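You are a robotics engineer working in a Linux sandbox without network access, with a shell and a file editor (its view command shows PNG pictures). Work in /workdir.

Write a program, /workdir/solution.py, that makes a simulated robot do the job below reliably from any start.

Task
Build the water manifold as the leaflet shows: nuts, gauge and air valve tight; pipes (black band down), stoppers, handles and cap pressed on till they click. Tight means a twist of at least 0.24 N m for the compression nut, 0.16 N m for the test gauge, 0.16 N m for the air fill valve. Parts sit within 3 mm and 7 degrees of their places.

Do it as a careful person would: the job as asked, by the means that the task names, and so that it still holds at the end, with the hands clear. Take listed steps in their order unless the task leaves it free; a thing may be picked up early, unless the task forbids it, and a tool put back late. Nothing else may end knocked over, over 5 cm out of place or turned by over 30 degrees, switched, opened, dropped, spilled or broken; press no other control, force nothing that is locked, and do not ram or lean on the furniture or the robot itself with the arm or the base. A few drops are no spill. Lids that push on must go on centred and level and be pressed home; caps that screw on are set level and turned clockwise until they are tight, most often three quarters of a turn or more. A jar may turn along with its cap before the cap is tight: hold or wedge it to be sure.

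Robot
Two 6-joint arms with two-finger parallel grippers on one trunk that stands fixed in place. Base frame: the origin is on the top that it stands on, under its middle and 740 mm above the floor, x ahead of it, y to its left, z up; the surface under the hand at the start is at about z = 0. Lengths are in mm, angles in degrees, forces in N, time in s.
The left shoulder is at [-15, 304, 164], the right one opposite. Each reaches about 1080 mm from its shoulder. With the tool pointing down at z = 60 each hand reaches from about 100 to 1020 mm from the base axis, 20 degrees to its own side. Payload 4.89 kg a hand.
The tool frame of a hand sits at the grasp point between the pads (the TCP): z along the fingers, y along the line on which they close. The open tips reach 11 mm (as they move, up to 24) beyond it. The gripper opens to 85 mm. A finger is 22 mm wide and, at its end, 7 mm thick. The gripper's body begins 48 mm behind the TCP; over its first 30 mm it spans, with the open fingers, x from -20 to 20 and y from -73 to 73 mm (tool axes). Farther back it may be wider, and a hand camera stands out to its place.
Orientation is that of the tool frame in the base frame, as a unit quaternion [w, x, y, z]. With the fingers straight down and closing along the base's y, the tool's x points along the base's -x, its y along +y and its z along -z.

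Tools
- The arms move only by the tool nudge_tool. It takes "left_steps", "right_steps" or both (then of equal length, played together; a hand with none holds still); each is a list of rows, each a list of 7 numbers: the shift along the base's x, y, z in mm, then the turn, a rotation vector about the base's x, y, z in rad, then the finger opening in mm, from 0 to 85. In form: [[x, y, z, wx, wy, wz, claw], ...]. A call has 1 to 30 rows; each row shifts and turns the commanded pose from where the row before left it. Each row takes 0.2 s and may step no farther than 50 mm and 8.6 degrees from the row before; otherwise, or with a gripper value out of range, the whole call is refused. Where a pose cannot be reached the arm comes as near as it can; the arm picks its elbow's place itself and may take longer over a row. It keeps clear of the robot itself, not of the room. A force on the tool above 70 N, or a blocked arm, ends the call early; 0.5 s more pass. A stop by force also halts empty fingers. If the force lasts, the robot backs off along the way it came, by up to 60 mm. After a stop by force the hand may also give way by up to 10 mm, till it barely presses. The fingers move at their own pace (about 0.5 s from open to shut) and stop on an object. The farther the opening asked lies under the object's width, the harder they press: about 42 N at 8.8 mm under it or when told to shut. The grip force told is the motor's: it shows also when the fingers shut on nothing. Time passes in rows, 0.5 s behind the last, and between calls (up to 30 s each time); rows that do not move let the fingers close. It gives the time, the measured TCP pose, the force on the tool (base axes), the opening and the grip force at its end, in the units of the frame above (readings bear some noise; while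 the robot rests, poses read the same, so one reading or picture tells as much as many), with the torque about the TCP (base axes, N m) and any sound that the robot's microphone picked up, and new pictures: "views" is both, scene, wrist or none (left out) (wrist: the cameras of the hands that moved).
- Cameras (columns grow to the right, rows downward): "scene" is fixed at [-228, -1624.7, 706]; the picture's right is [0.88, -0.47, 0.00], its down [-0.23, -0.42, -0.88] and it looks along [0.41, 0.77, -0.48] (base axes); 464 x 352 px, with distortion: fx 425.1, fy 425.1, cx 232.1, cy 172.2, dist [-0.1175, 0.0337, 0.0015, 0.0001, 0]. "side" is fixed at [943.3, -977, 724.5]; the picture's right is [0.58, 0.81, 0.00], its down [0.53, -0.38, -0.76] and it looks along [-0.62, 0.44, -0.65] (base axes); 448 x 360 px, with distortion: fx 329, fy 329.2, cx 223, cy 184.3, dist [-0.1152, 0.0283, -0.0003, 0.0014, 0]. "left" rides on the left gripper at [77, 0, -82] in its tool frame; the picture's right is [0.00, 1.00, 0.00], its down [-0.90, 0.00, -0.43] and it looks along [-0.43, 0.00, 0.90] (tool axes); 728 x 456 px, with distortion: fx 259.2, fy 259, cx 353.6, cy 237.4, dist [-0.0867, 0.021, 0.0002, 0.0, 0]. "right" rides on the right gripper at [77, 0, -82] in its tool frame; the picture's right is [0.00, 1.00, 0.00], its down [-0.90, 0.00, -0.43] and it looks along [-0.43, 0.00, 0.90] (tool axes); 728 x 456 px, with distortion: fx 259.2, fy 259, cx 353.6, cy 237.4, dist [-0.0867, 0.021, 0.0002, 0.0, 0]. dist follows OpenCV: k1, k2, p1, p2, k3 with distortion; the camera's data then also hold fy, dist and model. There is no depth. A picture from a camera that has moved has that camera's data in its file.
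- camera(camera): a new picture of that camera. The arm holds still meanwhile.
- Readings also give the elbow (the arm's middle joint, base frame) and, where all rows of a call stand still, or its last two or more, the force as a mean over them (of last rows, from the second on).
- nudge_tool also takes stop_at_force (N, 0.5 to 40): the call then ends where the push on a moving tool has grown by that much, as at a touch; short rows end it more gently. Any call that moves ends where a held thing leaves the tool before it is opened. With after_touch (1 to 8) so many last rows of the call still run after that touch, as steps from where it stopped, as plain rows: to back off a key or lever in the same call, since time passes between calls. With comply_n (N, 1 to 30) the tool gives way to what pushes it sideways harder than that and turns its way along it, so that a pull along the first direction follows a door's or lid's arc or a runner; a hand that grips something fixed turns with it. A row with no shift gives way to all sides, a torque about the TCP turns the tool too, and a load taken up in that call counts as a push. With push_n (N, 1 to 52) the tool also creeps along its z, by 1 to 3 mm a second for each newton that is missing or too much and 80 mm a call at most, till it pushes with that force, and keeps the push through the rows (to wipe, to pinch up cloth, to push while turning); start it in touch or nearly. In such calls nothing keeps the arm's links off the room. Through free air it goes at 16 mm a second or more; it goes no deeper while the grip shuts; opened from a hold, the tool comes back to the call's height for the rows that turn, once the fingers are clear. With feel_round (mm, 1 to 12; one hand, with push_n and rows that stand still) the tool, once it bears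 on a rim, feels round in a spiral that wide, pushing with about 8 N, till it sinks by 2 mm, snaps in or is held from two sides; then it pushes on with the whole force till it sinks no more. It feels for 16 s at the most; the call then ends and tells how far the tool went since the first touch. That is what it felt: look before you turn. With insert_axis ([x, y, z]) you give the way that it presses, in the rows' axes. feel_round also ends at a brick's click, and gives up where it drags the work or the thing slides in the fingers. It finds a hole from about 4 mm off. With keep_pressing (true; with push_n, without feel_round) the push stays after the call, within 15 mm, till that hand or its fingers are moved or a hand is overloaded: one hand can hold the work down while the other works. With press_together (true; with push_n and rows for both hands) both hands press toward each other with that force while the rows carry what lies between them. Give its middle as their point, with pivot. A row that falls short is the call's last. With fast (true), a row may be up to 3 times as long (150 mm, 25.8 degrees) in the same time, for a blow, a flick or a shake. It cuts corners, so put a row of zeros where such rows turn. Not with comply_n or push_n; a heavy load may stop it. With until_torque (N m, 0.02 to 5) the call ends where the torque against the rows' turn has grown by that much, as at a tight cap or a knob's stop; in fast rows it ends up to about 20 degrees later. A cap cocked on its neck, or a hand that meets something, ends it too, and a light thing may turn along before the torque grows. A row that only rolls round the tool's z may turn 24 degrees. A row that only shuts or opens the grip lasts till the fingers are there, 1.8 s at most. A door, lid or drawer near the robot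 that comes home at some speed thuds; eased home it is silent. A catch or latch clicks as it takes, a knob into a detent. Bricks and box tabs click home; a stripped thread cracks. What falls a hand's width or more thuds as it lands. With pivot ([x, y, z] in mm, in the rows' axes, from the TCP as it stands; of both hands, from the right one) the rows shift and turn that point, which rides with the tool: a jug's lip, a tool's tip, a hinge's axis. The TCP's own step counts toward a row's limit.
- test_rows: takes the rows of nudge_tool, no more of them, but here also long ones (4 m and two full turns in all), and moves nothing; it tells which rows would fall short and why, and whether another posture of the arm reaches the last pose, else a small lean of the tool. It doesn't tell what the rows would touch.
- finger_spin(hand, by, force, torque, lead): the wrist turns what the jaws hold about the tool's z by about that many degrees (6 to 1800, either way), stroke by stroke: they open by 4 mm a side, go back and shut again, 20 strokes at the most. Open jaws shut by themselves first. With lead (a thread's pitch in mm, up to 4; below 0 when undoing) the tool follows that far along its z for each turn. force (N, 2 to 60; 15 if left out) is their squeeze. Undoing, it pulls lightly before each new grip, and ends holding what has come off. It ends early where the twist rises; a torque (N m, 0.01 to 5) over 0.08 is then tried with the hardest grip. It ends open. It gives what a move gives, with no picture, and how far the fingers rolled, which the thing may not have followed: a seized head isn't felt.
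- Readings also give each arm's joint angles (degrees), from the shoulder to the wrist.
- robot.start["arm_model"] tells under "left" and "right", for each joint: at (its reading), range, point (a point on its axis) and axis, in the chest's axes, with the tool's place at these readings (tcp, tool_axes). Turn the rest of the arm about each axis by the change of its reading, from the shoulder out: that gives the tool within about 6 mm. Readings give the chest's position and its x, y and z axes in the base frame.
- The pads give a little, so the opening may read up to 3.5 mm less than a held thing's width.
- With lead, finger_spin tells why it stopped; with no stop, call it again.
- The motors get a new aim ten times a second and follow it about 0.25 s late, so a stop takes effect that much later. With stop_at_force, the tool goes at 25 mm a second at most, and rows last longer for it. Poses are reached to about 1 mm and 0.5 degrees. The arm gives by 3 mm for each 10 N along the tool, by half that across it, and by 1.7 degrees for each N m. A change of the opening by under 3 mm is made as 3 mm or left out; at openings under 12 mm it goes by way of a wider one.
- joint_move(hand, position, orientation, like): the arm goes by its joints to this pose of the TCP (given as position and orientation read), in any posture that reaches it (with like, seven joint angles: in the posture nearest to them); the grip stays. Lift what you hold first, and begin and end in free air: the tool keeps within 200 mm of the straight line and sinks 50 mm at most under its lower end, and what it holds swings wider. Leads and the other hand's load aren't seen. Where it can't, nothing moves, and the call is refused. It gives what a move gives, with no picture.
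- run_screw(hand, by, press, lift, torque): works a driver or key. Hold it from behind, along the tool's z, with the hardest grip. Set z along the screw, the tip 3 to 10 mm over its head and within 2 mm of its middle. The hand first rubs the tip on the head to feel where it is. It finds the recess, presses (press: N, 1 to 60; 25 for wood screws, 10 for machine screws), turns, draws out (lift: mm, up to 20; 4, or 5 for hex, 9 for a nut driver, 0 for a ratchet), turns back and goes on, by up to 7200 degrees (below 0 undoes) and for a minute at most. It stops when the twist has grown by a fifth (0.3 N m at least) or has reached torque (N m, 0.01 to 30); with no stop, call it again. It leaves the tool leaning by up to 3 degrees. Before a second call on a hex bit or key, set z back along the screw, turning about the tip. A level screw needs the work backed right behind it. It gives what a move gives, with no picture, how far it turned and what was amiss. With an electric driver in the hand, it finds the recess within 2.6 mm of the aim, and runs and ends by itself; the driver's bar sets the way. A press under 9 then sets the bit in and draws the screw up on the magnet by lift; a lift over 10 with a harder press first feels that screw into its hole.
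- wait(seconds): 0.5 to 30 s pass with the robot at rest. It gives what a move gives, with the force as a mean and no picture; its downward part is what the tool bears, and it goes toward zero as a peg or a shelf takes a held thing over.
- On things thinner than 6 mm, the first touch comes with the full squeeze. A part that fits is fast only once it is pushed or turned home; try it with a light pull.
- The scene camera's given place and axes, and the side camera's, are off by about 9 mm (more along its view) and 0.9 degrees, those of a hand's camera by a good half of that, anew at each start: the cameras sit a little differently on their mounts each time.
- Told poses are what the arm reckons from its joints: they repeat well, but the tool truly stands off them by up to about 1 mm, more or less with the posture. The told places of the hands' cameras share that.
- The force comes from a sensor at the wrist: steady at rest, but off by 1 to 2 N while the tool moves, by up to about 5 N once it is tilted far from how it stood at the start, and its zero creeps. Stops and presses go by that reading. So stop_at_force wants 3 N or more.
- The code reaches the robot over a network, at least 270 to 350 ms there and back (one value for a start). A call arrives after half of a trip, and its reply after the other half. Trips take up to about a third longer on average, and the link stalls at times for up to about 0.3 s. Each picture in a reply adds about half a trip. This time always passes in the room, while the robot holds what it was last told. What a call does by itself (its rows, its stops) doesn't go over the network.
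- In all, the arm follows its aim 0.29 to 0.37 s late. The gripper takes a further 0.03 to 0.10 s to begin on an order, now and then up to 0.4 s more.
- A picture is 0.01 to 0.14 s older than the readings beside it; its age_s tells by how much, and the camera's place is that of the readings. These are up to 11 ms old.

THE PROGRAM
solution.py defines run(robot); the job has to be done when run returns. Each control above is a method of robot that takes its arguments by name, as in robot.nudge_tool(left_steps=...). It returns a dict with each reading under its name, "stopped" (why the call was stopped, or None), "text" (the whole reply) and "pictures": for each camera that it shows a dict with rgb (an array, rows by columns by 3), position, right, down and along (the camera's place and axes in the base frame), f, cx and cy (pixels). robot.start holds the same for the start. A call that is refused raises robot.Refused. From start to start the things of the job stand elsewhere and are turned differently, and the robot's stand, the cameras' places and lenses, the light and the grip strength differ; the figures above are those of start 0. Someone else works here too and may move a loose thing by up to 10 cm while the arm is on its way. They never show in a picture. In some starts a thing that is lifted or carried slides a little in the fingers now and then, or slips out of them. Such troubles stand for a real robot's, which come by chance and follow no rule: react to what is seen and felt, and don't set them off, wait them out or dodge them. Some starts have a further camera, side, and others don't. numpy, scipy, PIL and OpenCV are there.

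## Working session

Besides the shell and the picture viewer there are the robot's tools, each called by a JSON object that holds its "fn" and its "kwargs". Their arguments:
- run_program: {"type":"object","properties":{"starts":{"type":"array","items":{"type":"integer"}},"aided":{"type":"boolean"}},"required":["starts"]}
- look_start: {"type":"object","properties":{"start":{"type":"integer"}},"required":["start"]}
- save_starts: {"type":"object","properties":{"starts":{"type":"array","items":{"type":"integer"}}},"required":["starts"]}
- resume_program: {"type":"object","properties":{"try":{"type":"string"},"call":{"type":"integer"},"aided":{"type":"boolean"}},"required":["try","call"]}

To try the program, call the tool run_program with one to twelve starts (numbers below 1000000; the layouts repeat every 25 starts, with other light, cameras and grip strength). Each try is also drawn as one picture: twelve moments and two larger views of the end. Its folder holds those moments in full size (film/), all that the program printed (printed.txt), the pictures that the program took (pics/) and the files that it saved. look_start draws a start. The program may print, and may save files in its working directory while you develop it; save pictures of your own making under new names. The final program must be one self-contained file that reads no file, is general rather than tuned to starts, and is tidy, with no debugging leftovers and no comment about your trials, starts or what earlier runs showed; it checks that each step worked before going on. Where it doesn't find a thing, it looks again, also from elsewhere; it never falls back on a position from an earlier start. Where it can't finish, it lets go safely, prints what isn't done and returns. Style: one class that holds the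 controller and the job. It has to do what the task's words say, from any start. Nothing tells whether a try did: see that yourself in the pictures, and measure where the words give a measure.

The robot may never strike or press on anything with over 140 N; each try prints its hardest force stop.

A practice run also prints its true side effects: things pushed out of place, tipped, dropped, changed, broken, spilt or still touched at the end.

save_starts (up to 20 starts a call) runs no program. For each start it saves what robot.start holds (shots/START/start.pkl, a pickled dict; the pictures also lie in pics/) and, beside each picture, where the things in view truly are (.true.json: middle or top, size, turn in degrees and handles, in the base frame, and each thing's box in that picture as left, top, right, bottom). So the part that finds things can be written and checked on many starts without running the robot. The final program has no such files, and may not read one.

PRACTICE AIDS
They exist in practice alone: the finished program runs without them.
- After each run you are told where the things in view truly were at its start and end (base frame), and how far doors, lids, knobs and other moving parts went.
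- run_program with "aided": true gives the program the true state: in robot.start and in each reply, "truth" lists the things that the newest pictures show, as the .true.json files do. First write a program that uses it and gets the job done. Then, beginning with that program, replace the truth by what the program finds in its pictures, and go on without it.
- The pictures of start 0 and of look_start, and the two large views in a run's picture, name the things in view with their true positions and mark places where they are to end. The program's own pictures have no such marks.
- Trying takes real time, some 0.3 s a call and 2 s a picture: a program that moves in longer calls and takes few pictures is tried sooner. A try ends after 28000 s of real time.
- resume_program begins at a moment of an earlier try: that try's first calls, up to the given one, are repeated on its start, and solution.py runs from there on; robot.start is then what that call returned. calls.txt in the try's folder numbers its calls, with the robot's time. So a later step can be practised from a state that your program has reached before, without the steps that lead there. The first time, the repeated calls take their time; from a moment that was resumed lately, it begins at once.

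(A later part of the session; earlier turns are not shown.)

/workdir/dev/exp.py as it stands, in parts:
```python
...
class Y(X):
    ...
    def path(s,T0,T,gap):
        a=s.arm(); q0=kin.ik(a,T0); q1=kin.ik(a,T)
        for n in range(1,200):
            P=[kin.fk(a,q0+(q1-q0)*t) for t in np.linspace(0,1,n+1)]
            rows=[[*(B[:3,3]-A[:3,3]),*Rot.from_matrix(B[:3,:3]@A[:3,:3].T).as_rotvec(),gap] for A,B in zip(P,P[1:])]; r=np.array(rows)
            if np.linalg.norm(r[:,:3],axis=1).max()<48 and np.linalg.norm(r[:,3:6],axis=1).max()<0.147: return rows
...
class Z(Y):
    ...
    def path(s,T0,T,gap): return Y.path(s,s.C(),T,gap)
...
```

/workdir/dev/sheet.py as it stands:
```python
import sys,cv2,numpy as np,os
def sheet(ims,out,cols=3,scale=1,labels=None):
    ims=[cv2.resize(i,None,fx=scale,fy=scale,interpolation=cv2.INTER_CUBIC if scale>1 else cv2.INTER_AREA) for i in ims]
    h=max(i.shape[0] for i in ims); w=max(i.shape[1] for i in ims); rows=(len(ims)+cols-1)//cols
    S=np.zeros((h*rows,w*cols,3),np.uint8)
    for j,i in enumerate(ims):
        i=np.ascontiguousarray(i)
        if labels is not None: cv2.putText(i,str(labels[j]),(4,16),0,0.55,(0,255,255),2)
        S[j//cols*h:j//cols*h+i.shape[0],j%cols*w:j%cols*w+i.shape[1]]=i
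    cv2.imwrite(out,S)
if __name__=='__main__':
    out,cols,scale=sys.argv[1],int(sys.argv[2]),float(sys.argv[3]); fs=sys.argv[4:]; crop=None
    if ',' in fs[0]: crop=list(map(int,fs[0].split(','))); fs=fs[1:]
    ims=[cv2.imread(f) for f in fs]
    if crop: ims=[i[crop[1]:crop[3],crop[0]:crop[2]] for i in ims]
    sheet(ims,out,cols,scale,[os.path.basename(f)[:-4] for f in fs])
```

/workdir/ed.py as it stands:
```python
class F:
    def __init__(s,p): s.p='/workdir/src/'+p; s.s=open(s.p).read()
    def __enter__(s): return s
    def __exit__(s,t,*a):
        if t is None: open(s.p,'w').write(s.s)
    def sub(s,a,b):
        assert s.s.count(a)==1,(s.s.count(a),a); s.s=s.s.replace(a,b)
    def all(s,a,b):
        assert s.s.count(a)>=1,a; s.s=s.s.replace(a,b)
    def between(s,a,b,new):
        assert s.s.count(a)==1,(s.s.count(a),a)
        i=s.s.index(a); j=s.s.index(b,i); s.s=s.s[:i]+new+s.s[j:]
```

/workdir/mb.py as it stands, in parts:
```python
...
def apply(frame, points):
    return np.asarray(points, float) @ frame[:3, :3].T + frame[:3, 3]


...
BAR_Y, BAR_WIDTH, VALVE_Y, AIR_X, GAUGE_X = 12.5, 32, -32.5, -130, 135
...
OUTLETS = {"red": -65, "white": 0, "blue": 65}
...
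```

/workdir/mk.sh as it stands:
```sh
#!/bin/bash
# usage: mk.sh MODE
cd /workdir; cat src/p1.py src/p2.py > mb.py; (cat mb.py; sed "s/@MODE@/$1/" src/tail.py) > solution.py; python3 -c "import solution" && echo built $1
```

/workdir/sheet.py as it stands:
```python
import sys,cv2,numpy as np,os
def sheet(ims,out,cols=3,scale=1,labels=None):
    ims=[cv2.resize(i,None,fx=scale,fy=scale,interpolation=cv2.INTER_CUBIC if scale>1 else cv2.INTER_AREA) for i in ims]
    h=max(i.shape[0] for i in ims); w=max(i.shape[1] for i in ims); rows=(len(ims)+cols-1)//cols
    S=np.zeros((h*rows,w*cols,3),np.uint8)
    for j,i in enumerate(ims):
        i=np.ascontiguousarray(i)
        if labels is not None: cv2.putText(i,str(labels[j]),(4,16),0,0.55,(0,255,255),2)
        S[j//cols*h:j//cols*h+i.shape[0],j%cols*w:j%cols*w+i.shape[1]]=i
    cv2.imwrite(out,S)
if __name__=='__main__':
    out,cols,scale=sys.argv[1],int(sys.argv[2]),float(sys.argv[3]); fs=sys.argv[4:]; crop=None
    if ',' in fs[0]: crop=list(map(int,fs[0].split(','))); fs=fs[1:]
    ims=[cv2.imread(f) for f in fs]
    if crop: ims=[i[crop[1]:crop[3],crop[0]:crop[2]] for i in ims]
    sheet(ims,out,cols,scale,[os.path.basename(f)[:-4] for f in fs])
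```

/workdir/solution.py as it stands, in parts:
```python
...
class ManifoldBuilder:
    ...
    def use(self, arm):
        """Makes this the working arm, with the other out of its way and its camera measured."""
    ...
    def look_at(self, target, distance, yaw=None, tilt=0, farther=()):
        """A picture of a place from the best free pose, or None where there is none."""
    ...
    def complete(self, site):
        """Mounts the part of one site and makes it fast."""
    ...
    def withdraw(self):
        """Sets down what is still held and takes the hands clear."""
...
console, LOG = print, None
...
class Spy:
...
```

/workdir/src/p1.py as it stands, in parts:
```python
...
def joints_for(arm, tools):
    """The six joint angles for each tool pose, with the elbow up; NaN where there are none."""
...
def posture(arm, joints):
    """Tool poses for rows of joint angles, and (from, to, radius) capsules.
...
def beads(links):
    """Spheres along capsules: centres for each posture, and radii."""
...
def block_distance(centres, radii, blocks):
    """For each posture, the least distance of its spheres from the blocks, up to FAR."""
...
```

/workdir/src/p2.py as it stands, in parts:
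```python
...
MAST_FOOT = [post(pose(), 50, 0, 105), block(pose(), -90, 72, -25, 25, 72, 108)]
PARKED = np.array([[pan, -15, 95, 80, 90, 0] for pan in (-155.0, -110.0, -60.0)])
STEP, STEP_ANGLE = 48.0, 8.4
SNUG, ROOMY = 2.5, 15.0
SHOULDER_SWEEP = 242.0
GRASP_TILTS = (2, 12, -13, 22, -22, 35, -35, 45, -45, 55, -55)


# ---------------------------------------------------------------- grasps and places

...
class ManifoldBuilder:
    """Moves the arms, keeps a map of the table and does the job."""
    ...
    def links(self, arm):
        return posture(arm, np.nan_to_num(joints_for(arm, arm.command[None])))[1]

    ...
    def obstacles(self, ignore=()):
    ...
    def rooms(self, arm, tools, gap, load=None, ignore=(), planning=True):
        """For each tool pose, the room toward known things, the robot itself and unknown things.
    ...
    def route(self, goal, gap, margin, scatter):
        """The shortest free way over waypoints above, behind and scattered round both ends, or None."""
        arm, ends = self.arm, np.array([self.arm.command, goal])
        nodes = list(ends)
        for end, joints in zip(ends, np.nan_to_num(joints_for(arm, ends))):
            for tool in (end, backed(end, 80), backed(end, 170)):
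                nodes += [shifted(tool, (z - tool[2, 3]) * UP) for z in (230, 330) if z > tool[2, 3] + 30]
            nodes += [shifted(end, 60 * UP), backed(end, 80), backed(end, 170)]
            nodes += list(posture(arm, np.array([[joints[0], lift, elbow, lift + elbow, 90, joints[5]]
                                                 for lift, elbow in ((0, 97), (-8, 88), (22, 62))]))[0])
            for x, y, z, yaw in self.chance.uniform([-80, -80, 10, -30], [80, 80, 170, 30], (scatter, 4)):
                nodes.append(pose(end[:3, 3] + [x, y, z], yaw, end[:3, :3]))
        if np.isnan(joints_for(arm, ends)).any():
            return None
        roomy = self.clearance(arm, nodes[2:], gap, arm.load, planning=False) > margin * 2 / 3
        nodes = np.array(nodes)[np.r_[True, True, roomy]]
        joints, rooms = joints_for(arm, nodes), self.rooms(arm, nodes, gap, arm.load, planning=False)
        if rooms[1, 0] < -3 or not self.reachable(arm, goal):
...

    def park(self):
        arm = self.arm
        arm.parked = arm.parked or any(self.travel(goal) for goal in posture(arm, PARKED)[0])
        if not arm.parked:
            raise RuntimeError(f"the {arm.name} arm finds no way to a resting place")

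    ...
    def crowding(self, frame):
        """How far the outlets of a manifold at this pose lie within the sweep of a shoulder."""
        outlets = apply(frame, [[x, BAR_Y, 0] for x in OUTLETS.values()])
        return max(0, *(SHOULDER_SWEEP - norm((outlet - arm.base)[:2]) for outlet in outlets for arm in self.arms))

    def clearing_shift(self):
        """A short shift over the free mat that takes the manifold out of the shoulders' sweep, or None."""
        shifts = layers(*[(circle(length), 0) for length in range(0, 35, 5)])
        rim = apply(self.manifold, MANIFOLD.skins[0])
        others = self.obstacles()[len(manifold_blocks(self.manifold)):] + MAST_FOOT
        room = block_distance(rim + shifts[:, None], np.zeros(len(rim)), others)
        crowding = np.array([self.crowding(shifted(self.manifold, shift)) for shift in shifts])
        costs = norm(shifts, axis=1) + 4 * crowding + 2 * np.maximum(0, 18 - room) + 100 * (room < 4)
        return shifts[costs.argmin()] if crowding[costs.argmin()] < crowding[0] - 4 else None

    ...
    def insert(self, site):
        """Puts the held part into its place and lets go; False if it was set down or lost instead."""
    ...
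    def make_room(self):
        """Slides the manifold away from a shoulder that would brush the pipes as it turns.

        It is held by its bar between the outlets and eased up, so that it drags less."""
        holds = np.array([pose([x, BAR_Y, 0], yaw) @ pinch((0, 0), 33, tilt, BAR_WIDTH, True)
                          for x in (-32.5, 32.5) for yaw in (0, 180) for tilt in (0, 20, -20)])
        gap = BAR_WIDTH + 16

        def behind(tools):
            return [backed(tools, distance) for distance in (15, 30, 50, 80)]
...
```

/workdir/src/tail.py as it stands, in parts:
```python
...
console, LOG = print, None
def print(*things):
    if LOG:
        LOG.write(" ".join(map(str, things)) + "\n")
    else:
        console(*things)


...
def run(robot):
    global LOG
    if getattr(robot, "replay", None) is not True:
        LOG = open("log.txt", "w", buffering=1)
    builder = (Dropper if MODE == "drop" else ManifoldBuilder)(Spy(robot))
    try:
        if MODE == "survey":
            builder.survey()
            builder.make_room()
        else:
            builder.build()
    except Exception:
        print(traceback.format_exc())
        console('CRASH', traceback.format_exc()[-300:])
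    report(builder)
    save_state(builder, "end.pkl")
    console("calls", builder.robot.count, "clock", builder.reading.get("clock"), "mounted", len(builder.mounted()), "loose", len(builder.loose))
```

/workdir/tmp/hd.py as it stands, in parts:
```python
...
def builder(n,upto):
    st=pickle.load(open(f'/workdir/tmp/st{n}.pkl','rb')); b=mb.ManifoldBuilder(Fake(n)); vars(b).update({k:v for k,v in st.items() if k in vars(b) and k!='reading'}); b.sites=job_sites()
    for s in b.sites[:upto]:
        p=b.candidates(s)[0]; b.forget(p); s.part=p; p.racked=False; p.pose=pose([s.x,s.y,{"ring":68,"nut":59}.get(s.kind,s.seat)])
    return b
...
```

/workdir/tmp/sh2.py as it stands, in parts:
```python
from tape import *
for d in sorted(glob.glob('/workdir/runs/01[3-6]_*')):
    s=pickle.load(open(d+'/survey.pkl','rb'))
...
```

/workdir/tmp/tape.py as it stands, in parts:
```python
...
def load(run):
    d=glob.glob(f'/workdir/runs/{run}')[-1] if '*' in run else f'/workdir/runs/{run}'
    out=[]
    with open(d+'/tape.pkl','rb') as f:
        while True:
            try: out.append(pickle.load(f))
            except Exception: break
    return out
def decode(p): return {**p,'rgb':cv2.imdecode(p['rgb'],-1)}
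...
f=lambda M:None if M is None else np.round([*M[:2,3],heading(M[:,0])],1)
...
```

View /workdir/runs/019_start353/film.png

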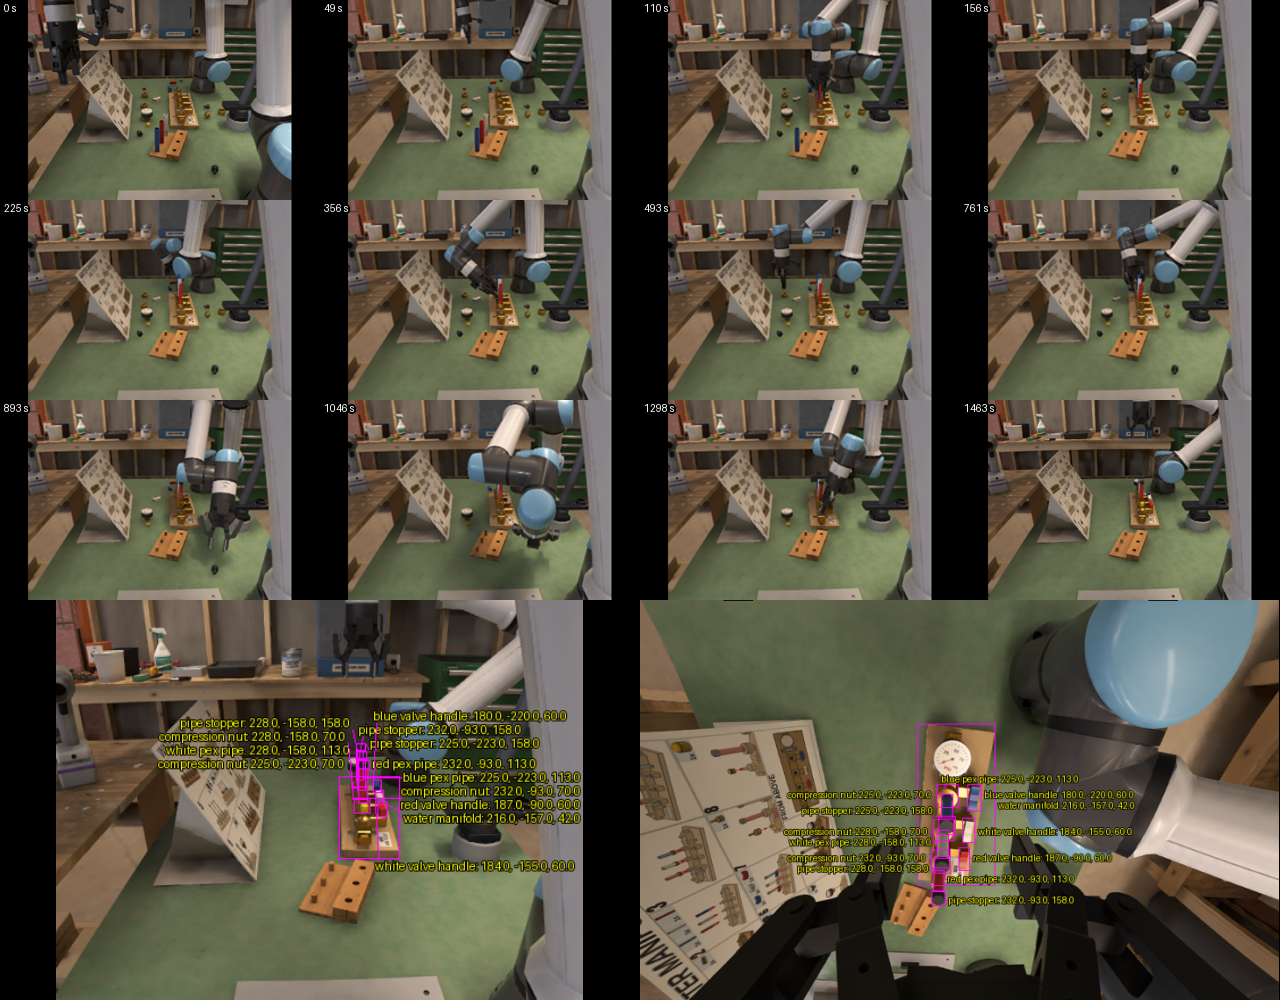

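```bash
cd /workdir/tmp; cat > pk1.py <<'E'
from tape import *
s=pickle.load(open('/workdir/runs/019_start353/end.pkl','rb'))
b=ManifoldBuilder.__new__(ManifoldBuilder); vars(b).update(s)
arm=b.arms[0]; b.arm=arm
print('joints',joints_for(arm,arm.command).round(1),'shunned',len(arm.shunned))
arm.shunned=arm.shunned[:-3]
j=joints_for(arm,arm.command)
pans=np.arange(-100,20,10.)
J=np.array([[p,-15,95,80,90,0] for p in pans]); tools,links=posture(arm,J)
print('housing room by pan',dict(zip(pans,block_distance(*beads(links[7:]),b.obstacles()).round(1))))
for g in posture(arm,mb_parked:=np.array(PARKED))[0]:
    t=time.time(); w=b.route(g,58,ROOMY,0) or b.route(g,58,ROOMY/2,25); print(g[:3,3].round(),None if w is None else len(w),round(time.time()-t,1))
E
OMP_NUM_THREADS=1 python3 pk1.py
```

```text
joints [ -2.1 -47.8 118.9  71.4  90.3 -95.5] shunned 5
housing room by pan {np.float64(-100.0): np.float64(30.0), np.float64(-90.0): np.float64(30.0), np.float64(-80.0): np.float64(15.9), np.float64(-70.0): np.float64(-8.5), np.float64(-60.0): np.float64(-10.4), np.float64(-50.0): np.float64(-10.4), np.float64(-40.0): np.float64(-10.4), np.float64(-30.0): np.float64(-1.5), np.float64(-20.0): np.float64(27.1), np.float64(-10.0): np.float64(30.0), np.float64(0.0): np.float64(30.0), np.float64(10.0): np.float64(30.0)}
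[-224. -700.  401.] None 28.0
[  57. -819.  401.] None 21.1
[ 364. -679.  401.] None 0.1
```

```bash
cd /workdir; cat > tmp/ed5.py <<'E'
import sys; sys.path.insert(0,'/workdir')
from ed import F
with F('p2.py') as f:
    f.sub('''PARKED = np.array([[pan, -15, 95, 80, 90, 0] for pan in (-155.0, -110.0, -60.0)])
''','''PARKED = np.array([[pan, -15, 95, 80, 90, 0] for pan in (-155.0, -110.0, -60.0)]
                  + [[pan, -5, 45, 40, 90, 0] for pan in (150.0, 50.0, 0.0)])
''')
    f.sub('''for lift, elbow in ((0, 97), (-8, 88), (22, 62))]))[0])''','''for lift, elbow in ((0, 97), (-8, 88), (22, 62), (-5, 45))]))[0])''')
    f.sub('''        """How far the outlets of a manifold at this pose lie within the sweep of a shoulder."""
        outlets = apply(frame, [[x, BAR_Y, 0] for x in OUTLETS.values()])
        return max(0, *(SHOULDER_SWEEP - norm((outlet - arm.base)[:2]) for outlet in outlets for arm in self.arms))
''','''        """How far the ports of a manifold at this pose lie within the sweep of a shoulder."""
        ports = apply(frame, [[x, BAR_Y, 0] for x in (AIR_X, *OUTLETS.values(), GAUGE_X)])
        return max(0, *(SHOULDER_SWEEP - norm((port - arm.base)[:2]) for port in ports for arm in self.arms))
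''')
    f.sub('a shoulder that would brush the pipes as it turns.','a shoulder that would brush the mounted parts as it turns.')
    f.sub('''    def park(self):
''','''    def park(self):
        """Swings the arm to its own side or, where its shoulder can't pass, raises it."""
''')
with F('tail.py') as f:
    f.sub('''"loose", len(builder.loose))''','''"loose", len(builder.loose),
            *([line.strip() for line in open("log.txt") if line.startswith(("Stopped", "Could"))] if LOG else []))''')
E
python3 tmp/ed5.py; ./mk.sh full; awk 'length>120' mb.py; cd tmp; sed -i 's/01\[3-6\]_/01[3-69]_/' sh2.py; sed -i '/holds=np.array/,/b.clearance(a,b.man/d' sh2.py; OMP_NUM_THREADS=1 python3 sh2.py | paste - - | cut -c1-170 | head -50; cat > pk2.py <<'E'
from tape import *
s=pickle.load(open('/workdir/runs/019_start353/end.pkl','rb'))
b=ManifoldBuilder.__new__(ManifoldBuilder); vars(b).update(s)
arm=b.arms[0]; b.arm=arm
arm.shunned=arm.shunned[:-3]
for g in posture(arm,PARKED[3:])[0]:
    t=time.time(); w=b.route(g,58,ROOMY,0) or b.route(g,58,ROOMY/2,25); print(g[:3,3].round(),None if w is None else (len(w),b.rooms(arm,np.array(w),58,planning=False).min(0).round()),round(time.time()-t,1))
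E
OMP_NUM_THREADS=1 python3 pk2.py
```

```text
built full
013_start228 3 crowd 30.4 (array([27.7, 11.5,  0. ]), np.float64(1.4))	   room [30.  10.1]
013_start230 5 crowd 39.9 (array([11.5, 27.7,  0. ]), np.float64(12.4))	   room [30.   6.2]
013_start232 7 crowd 40.5 (array([ 5.9, 29.4,  0. ]), np.float64(11.0))	   room [30.  16.4]
013_start233 8 crowd 27.0 (array([ 5.9, 29.4,  0. ]), 0)	   room [30. 30.]
013_start240 15 crowd 1.6 None	014_start250 0 crowd 7.9 (array([ 7.1, -7.1,  0. ]), 0)
   room [15.4  9.5]	014_start252 2 crowd 1.3 None
014_start253 3 crowd 30.0 (array([27.7, 11.5,  0. ]), np.float64(1.0))	   room [29.5  9.5]
014_start258 8 crowd 28.2 (array([ 5.9, 29.4,  0. ]), 0)	   room [30. 30.]
014_start262 12 crowd 11.5 (array([ 0., 20.,  0.]), 0)	   room [15.3 15.6]
014_start265 15 crowd 2.4 None	015_start300 0 crowd 8.8 (array([ 7.1, -7.1,  0. ]), np.float64(0.5))
   room [15.3  9.4]	015_start302 2 crowd 1.7 None
015_start303 3 crowd 30.9 (array([29.4,  5.9,  0. ]), np.float64(3.7))	   room [28.8 12.6]
015_start307 7 crowd 40.9 (array([ 5.9, 29.4,  0. ]), np.float64(11.4))	   room [30. 17.]
015_start308 8 crowd 27.8 (array([ 5.9, 29.4,  0. ]), 0)	   room [30. 30.]
015_start315 15 crowd 1.3 None	016_start330 5 crowd 40.5 (array([11.5, 27.7,  0. ]), np.float64(13.1))
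   room [30.   6.1]	016_start332 7 crowd 39.4 (array([ 0., 30.,  0.]), np.float64(9.4))
   room [30.  17.4]	016_start337 12 crowd 10.3 (array([-3.9, 19.6,  0. ]), np.float64(0.4))
   room [15.2 19.2]	019_start350 0 crowd 8.5 (array([ 7.1, -7.1,  0. ]), np.float64(0.2))
   room [15.2  9.3]	019_start352 2 crowd 1.5 None
019_start353 3 crowd 30.2 (array([27.7, 11.5,  0. ]), np.float64(1.2))	   room [29.9  9.7]
019_start355 5 crowd 40.3 (array([11.5, 27.7,  0. ]), np.float64(12.9))	   room [30.  6.]
019_start357 7 crowd 40.3 (array([ 5.9, 29.4,  0. ]), np.float64(10.9))	   room [30. 17.]
019_start358 8 crowd 28.7 (array([ 5.9, 29.4,  0. ]), 0)	   room [30. 30.]
019_start365 15 crowd 1.8 None	019_start380 5 crowd 40.3 (array([11.5, 27.7,  0. ]), np.float64(12.9))
   room [30.   6.3]	019_start382 7 crowd 40.2 (array([ 5.9, 29.4,  0. ]), np.float64(10.8))
   room [30.  16.7]	
[-280. -379.  646.] (16, array([ 30.,  38., 129.])) 0.0
[160. -93. 646.] (9, array([ 30.,  38., 134.])) 0.0
[ 375. -286.  646.] (12, array([ 30.,  38., 131.])) 0.0
```

```bash
cd /workdir; cat > tmp/ed6.py <<'E'
import sys; sys.path.insert(0,'/workdir')
from ed import F
with F('p2.py') as f:
    f.sub('SHOULDER_SWEEP = 242.0\n','')
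    f.sub('''GRASP_TILTS = (2, 12, -13, 22, -22, 35, -35, 45, -45, 55, -55)
''','''GRASP_TILTS = (2, 12, -13, 22, -22, 35, -35, 45, -45, 55, -55)
# For each port: how far from its axis a shoulder swings past what is mounted there.
SHOULDER_SWEEP = {AIR_X: 220, GAUGE_X: 232, **dict.fromkeys(OUTLETS.values(), 242)}
''')
    f.sub('''        ports = apply(frame, [[x, BAR_Y, 0] for x in (AIR_X, *OUTLETS.values(), GAUGE_X)])
        return max(0, *(SHOULDER_SWEEP - norm((port - arm.base)[:2]) for port in ports for arm in self.arms))
''','''        return max(0, *(sweep - norm((apply(frame, [x, BAR_Y, 0]) - arm.base)[:2])
                        for x, sweep in SHOULDER_SWEEP.items() for arm in self.arms))
''')
    f.sub('2 * np.maximum(0, 18 - room) + 100','2 * np.maximum(0, 25 - room) + 100')
E
python3 tmp/ed6.py; ./mk.sh full; awk 'length>120' mb.py; cd tmp; OMP_NUM_THREADS=1 python3 sh2.py | grep -v None | paste - - | cut -c1-170 | sort -k2,2n
```

```text
built full
013_start228 3 crowd 20.4 (array([19.6,  3.9,  0. ]), np.float64(2.4))	   room [30. 20.]
014_start253 3 crowd 20.0 (array([19.6,  3.9,  0. ]), np.float64(2.0))	   room [29.5 19.3]
015_start303 3 crowd 20.9 (array([24.5,  4.9,  0. ]), 0)	   room [28.8 16. ]
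019_start353 3 crowd 20.2 (array([19.6,  3.9,  0. ]), np.float64(2.2))	   room [29.9 19.6]
013_start230 5 crowd 29.9 (array([11.5, 27.7,  0. ]), np.float64(2.4))	   room [30.   6.2]
016_start330 5 crowd 30.5 (array([11.5, 27.7,  0. ]), np.float64(3.1))	   room [30.   6.1]
019_start355 5 crowd 30.3 (array([11.5, 27.7,  0. ]), np.float64(2.9))	   room [30.  6.]
019_start380 5 crowd 30.3 (array([11.5, 27.7,  0. ]), np.float64(2.9))	   room [30.   6.3]
013_start232 7 crowd 30.5 (array([ 5.9, 29.4,  0. ]), np.float64(1.0))	   room [30.  16.4]
015_start307 7 crowd 30.9 (array([ 5.9, 29.4,  0. ]), np.float64(1.4))	   room [30. 17.]
016_start332 7 crowd 29.4 (array([ 5.9, 29.4,  0. ]), 0)	   room [30.  17.9]
019_start357 7 crowd 30.3 (array([ 5.9, 29.4,  0. ]), np.float64(0.9))	   room [30. 17.]
019_start382 7 crowd 30.2 (array([ 5.9, 29.4,  0. ]), np.float64(0.8))	   room [30.  16.7]
013_start233 8 crowd 17.0 (array([11.1, 16.6,  0. ]), 0)	   room [30. 30.]
014_start258 8 crowd 18.2 (array([ 7.7, 18.5,  0. ]), 0)	   room [30. 30.]
015_start308 8 crowd 17.8 (array([ 7.7, 18.5,  0. ]), 0)	   room [30. 30.]
019_start358 8 crowd 18.7 (array([ 3.9, 19.6,  0. ]), 0)	   room [30. 30.]
```

```bash
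cd /workdir; python3 - <<'E'
import pickle,zlib,base64
s=pickle.load(open('runs/019_start353/end.pkl','rb'))
s['arms'][0].shunned=s['arms'][0].shunned[:-3]
blob=base64.b85encode(zlib.compress(pickle.dumps(s))).decode()
open('solution.py','a').write('''

def run(robot):
    global LOG
    import zlib, base64
    LOG = open("log.txt", "w", buffering=1)
    builder = ManifoldBuilder.__new__(ManifoldBuilder)
    vars(builder).update(pickle.loads(zlib.decompress(base64.b85decode(%r))), robot=Spy(robot), reading=robot.start)
    try:
        builder.complete(builder.sites[-1])
        console("gauge done")
        builder.withdraw()
        builder.use(builder.arms[0])
        console("look", builder.look_at(apply(builder.manifold, [0, 0, 60]), 280) is not None)
    except Exception:
        console(traceback.format_exc()[-500:])
''' % blob)
E
ls -la solution.py; python3 -c "import solution"
```

```text
-rw-r--r-- 1 agent agent 367465 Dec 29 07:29 solution.py
```

{"fn": "resume_program", "kwargs": {"try": "019_start353", "call": 544}}

```text
start 353: the program ran to its end; ended at 1661 s after 44 calls; force stops 0; side effects: none; picture: runs/020_start353/film.png
truly, at the start (base frame, mm): water manifold middle [220.0, -154.0, 42.0], turned -92.0 degrees; compression ring middle [173.0, -565.0, 5.0], turned -137.0 degrees; compression ring middle [262.0, -372.0, 5.0], turned -78.0 degrees; compression ring middle [409.0, -427.0, 5.0], turned 1.0 degrees; red pex pipe middle [323.0, 112.0, 53.0], turned -110.0 degrees; compression nut middle [37.0, -108.0, 11.0], turned -34.0 degrees; pipe stopper middle [168.0, 261.0, 11.0], turned 73.0 degrees; red valve handle middle [231.0, -523.0, 7.0], turned -168.0 degrees; white pex pipe middle [306.0, 65.0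, 53.0], turned -110.0 degrees; compression nut middle [399.0, -184.0, 11.0], turned -97.0 degrees; pipe stopper middle [408.0, 50.0, 11.0], turned -65.0 degrees; white valve handle middle [335.0, -269.0, 7.0], turned 32.0 degrees; blue pex pipe middle [340.0, 159.0, 53.0], turned -110.0 degrees; compression nut middle [402.0, -316.0, 11.0], turned -88.0 degrees; pipe stopper middle [94.0, -170.0, 11.0], turned -7.0 degrees; blue valve handle middle [258.0, -426.0, 7.0], turned -80.0 degrees
truly, at the end (base frame, mm): water manifold middle [216.0, -157.0, 42.0], turned -93.0 degrees; compression ring middle [225.0, -222.0, 72.0], turned -142.0 degrees; compression ring middle [231.0, -93.0, 72.0], turned -33.0 degrees; compression ring middle [229.0, -158.0, 72.0], turned 78.0 degrees; red pex pipe middle [232.0, -93.0, 113.0], turned -98.0 degrees; compression nut middle [225.0, -223.0, 70.0], turned 98.0 degrees; pipe stopper middle [225.0, -223.0, 158.0], turned 162.0 degrees; red valve handle middle [187.0, -90.0, 60.0], turned 87.0 degrees; white pex pipe middle [228.0, -158.0, 113.0], turned -97.0 degrees; compression nut middle [228.0, -158.0, 70.0], turned 78.0 degrees; pipe stopper middle [232.0, -93.0, 158.0], turned -168.0 degrees; white valve handle middle [183.0, -155.0, 60.0], turned 87.0 degrees; blue pex pipe middle [225.0, -223.0, 113.0], turned -96.0 degrees; compression nut middle [232.0, -93.0, 70.0], turned 85.0 degrees; pipe stopper middle [228.0, -158.0, 158.0], turned -18.0 degrees; blue valve handle middle [180.0, -220.0, 60.0], turned -93.0 degrees
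gauge done
look True
```

```bash
cd /workdir; grep -v "track(\|< track\|> see_manifold" runs/020_start353/log.txt | cut -c1-175 | sed 's/STOP stopped in row/STOP/' | awk 'NR<26 || NR>42'; ./mk.sh full
```

```text
> complete(gauge)
> tighten(gauge)
> stroke_plan(gauge)
< stroke_plan = strokes left tilt 0 centre 267.5 sweep 125 cpu 1.0
> park()
   #1 t1498 r 16r g58  -> [-279.5 -378.3 645.6] yaw -210 tilt -0 gap 59.2 F [0.7, -0.3, 1.0] Tz 0.0
< park = None cpu 66.9
> calibrate()
   #2 t1505 l 30r g85  -> [597.3 189.9 350.2] yaw 33 tilt 15 gap 85.3 F [-0.2, 0.8, 0.5] Tz 0.06
   #3 t1508 l 13r g85  -> [315.4 -157.0 260.0] yaw 0 tilt 20 gap 85.3 F [-0.1, 1.0, 0.4] Tz 0.1
   #4 picture
   #5 t1515 l 12r g85  -> [214.9 -151.1 235.8] yaw 90 tilt 0 gap 85.3 F [0.3, -0.2, 1.4] Tz 0.04
   #6 picture
   #7 t1525 l 30r g85  -> [178.9 -157.0 254.0] yaw -148 tilt -0 gap 85.3 F [0.5, 1.1, -0.4] Tz 0.02
   #8 t1527 l 4r g85  -> [173.9 -157.0 256.4] yaw -180 tilt -0 gap 85.3 F [-0.2, 0.5, 0.0] Tz 0.04
   #9 picture
   #10 t1533 l 12r g85  -> [217.6 -187.0 225.4] yaw -90 tilt 10 gap 85.3 F [-0.4, 0.0, 0.6] Tz 0.04
   #11 picture
< calibrate = 4 items cpu 11.4
  manifold [215.1 -156.2 0.0 yaw -93.2] mount [ -0.67   1.06 -16.66] [-0.2   0.35  0.53]
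   #12 t1539 l 4r g58  -> [219.6 -291.7 184.1] yaw -92 tilt 0 gap 58.3 F [-0.2, 1.2, 0.5] Tz 0.03
   #13 picture
< see_manifold = True cpu 0.4
  manifold [215.7 -156.5 0.0 yaw -93.2] mount [ -0.67   1.06 -16.66] [-0.2   0.35  0.53]
   #14 t1541 l 1r g58  -> [220.8 -292.1 164.3] yaw -92 tilt -0 gap 58.3 F [-0.5, 0.5, 0.8] Tz 0.06
   #32 t1622 l 17r g58  -> [220.7 -291.8 102.5] yaw -30 tilt 0 gap 58.3 F [-0.2, 0.4, -0.2] Tz 0.03
   #33 t1626 l 17r g44 until_torque=0.24 -> [221.2 -291.9 102.5] yaw -107 tilt -0 gap 50.8 F [0.4, 1.0, 0.1] Tz -0.26 STOP 12 (left hand): the torque grew by th
   #34 t1627 l 1r g58  -> [221.2 -291.9 102.5] yaw -106 tilt -0 gap 58.0 F [-0.6, 0.5, -0.1] Tz 0.04
   #35 t1630 l 10r g58  -> [221.1 -291.9 102.3] yaw -30 tilt 0 gap 58.0 F [-0.3, 0.8, 0.2] Tz 0.04
> strain(gauge, 125)
   #36 t1632 l 1r g0  -> [220.8 -292.3 102.6] yaw -30 tilt -0 gap 49.9 F [-0.6, -2.9, 1.5] Tz 0.05
   #37 t1635 l 30r g0 until_torque=0.54 -> [220.9 -292.4 102.6] yaw -36 tilt 0 gap 49.9 F [-0.2, -0.7, 0.4] Tz 0.08 STOP 8 (left hand): the torque grew by the a
< strain = 2 items cpu 0.0
   #38 t1636 l 1r g58  -> [220.9 -292.4 102.6] yaw -36 tilt -0 gap 58.0 F [-0.6, 0.5, 0.4] Tz 0.05
   #39 t1640 l 10r g58  -> [221.0 -291.6 185.2] yaw -92 tilt -0 gap 58.0 F [-0.3, -0.2, 1.1] Tz 0.03
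< tighten = True cpu 80.1
< complete = None cpu 80.1
   #40 t1641 l 4r g58  -> [220.4 -291.9 334.8] yaw -92 tilt -0 gap 58.0 F [-1.1, 0.3, 0.5] Tz 0.02
> park()
   #41 t1650 l 30r g58  -> [458.2 796.5 407.0] yaw 47 tilt -0 gap 58.0 F [0.8, 0.3, 0.6] Tz 0.05
   #42 t1655 l 17r g58  -> [-224.3 701.1 400.9] yaw -205 tilt 0 gap 58.0 F [0.5, 0.2, 0.0] Tz 0.05
< park = None cpu 0.1
   #43 t1660 r 20r g85  -> [196.2 -123.0 255.1] yaw -240 tilt -0 gap 85.3 F [0.0, 0.0, 1.6] Tz 0.0
   #44 picture
built full
```

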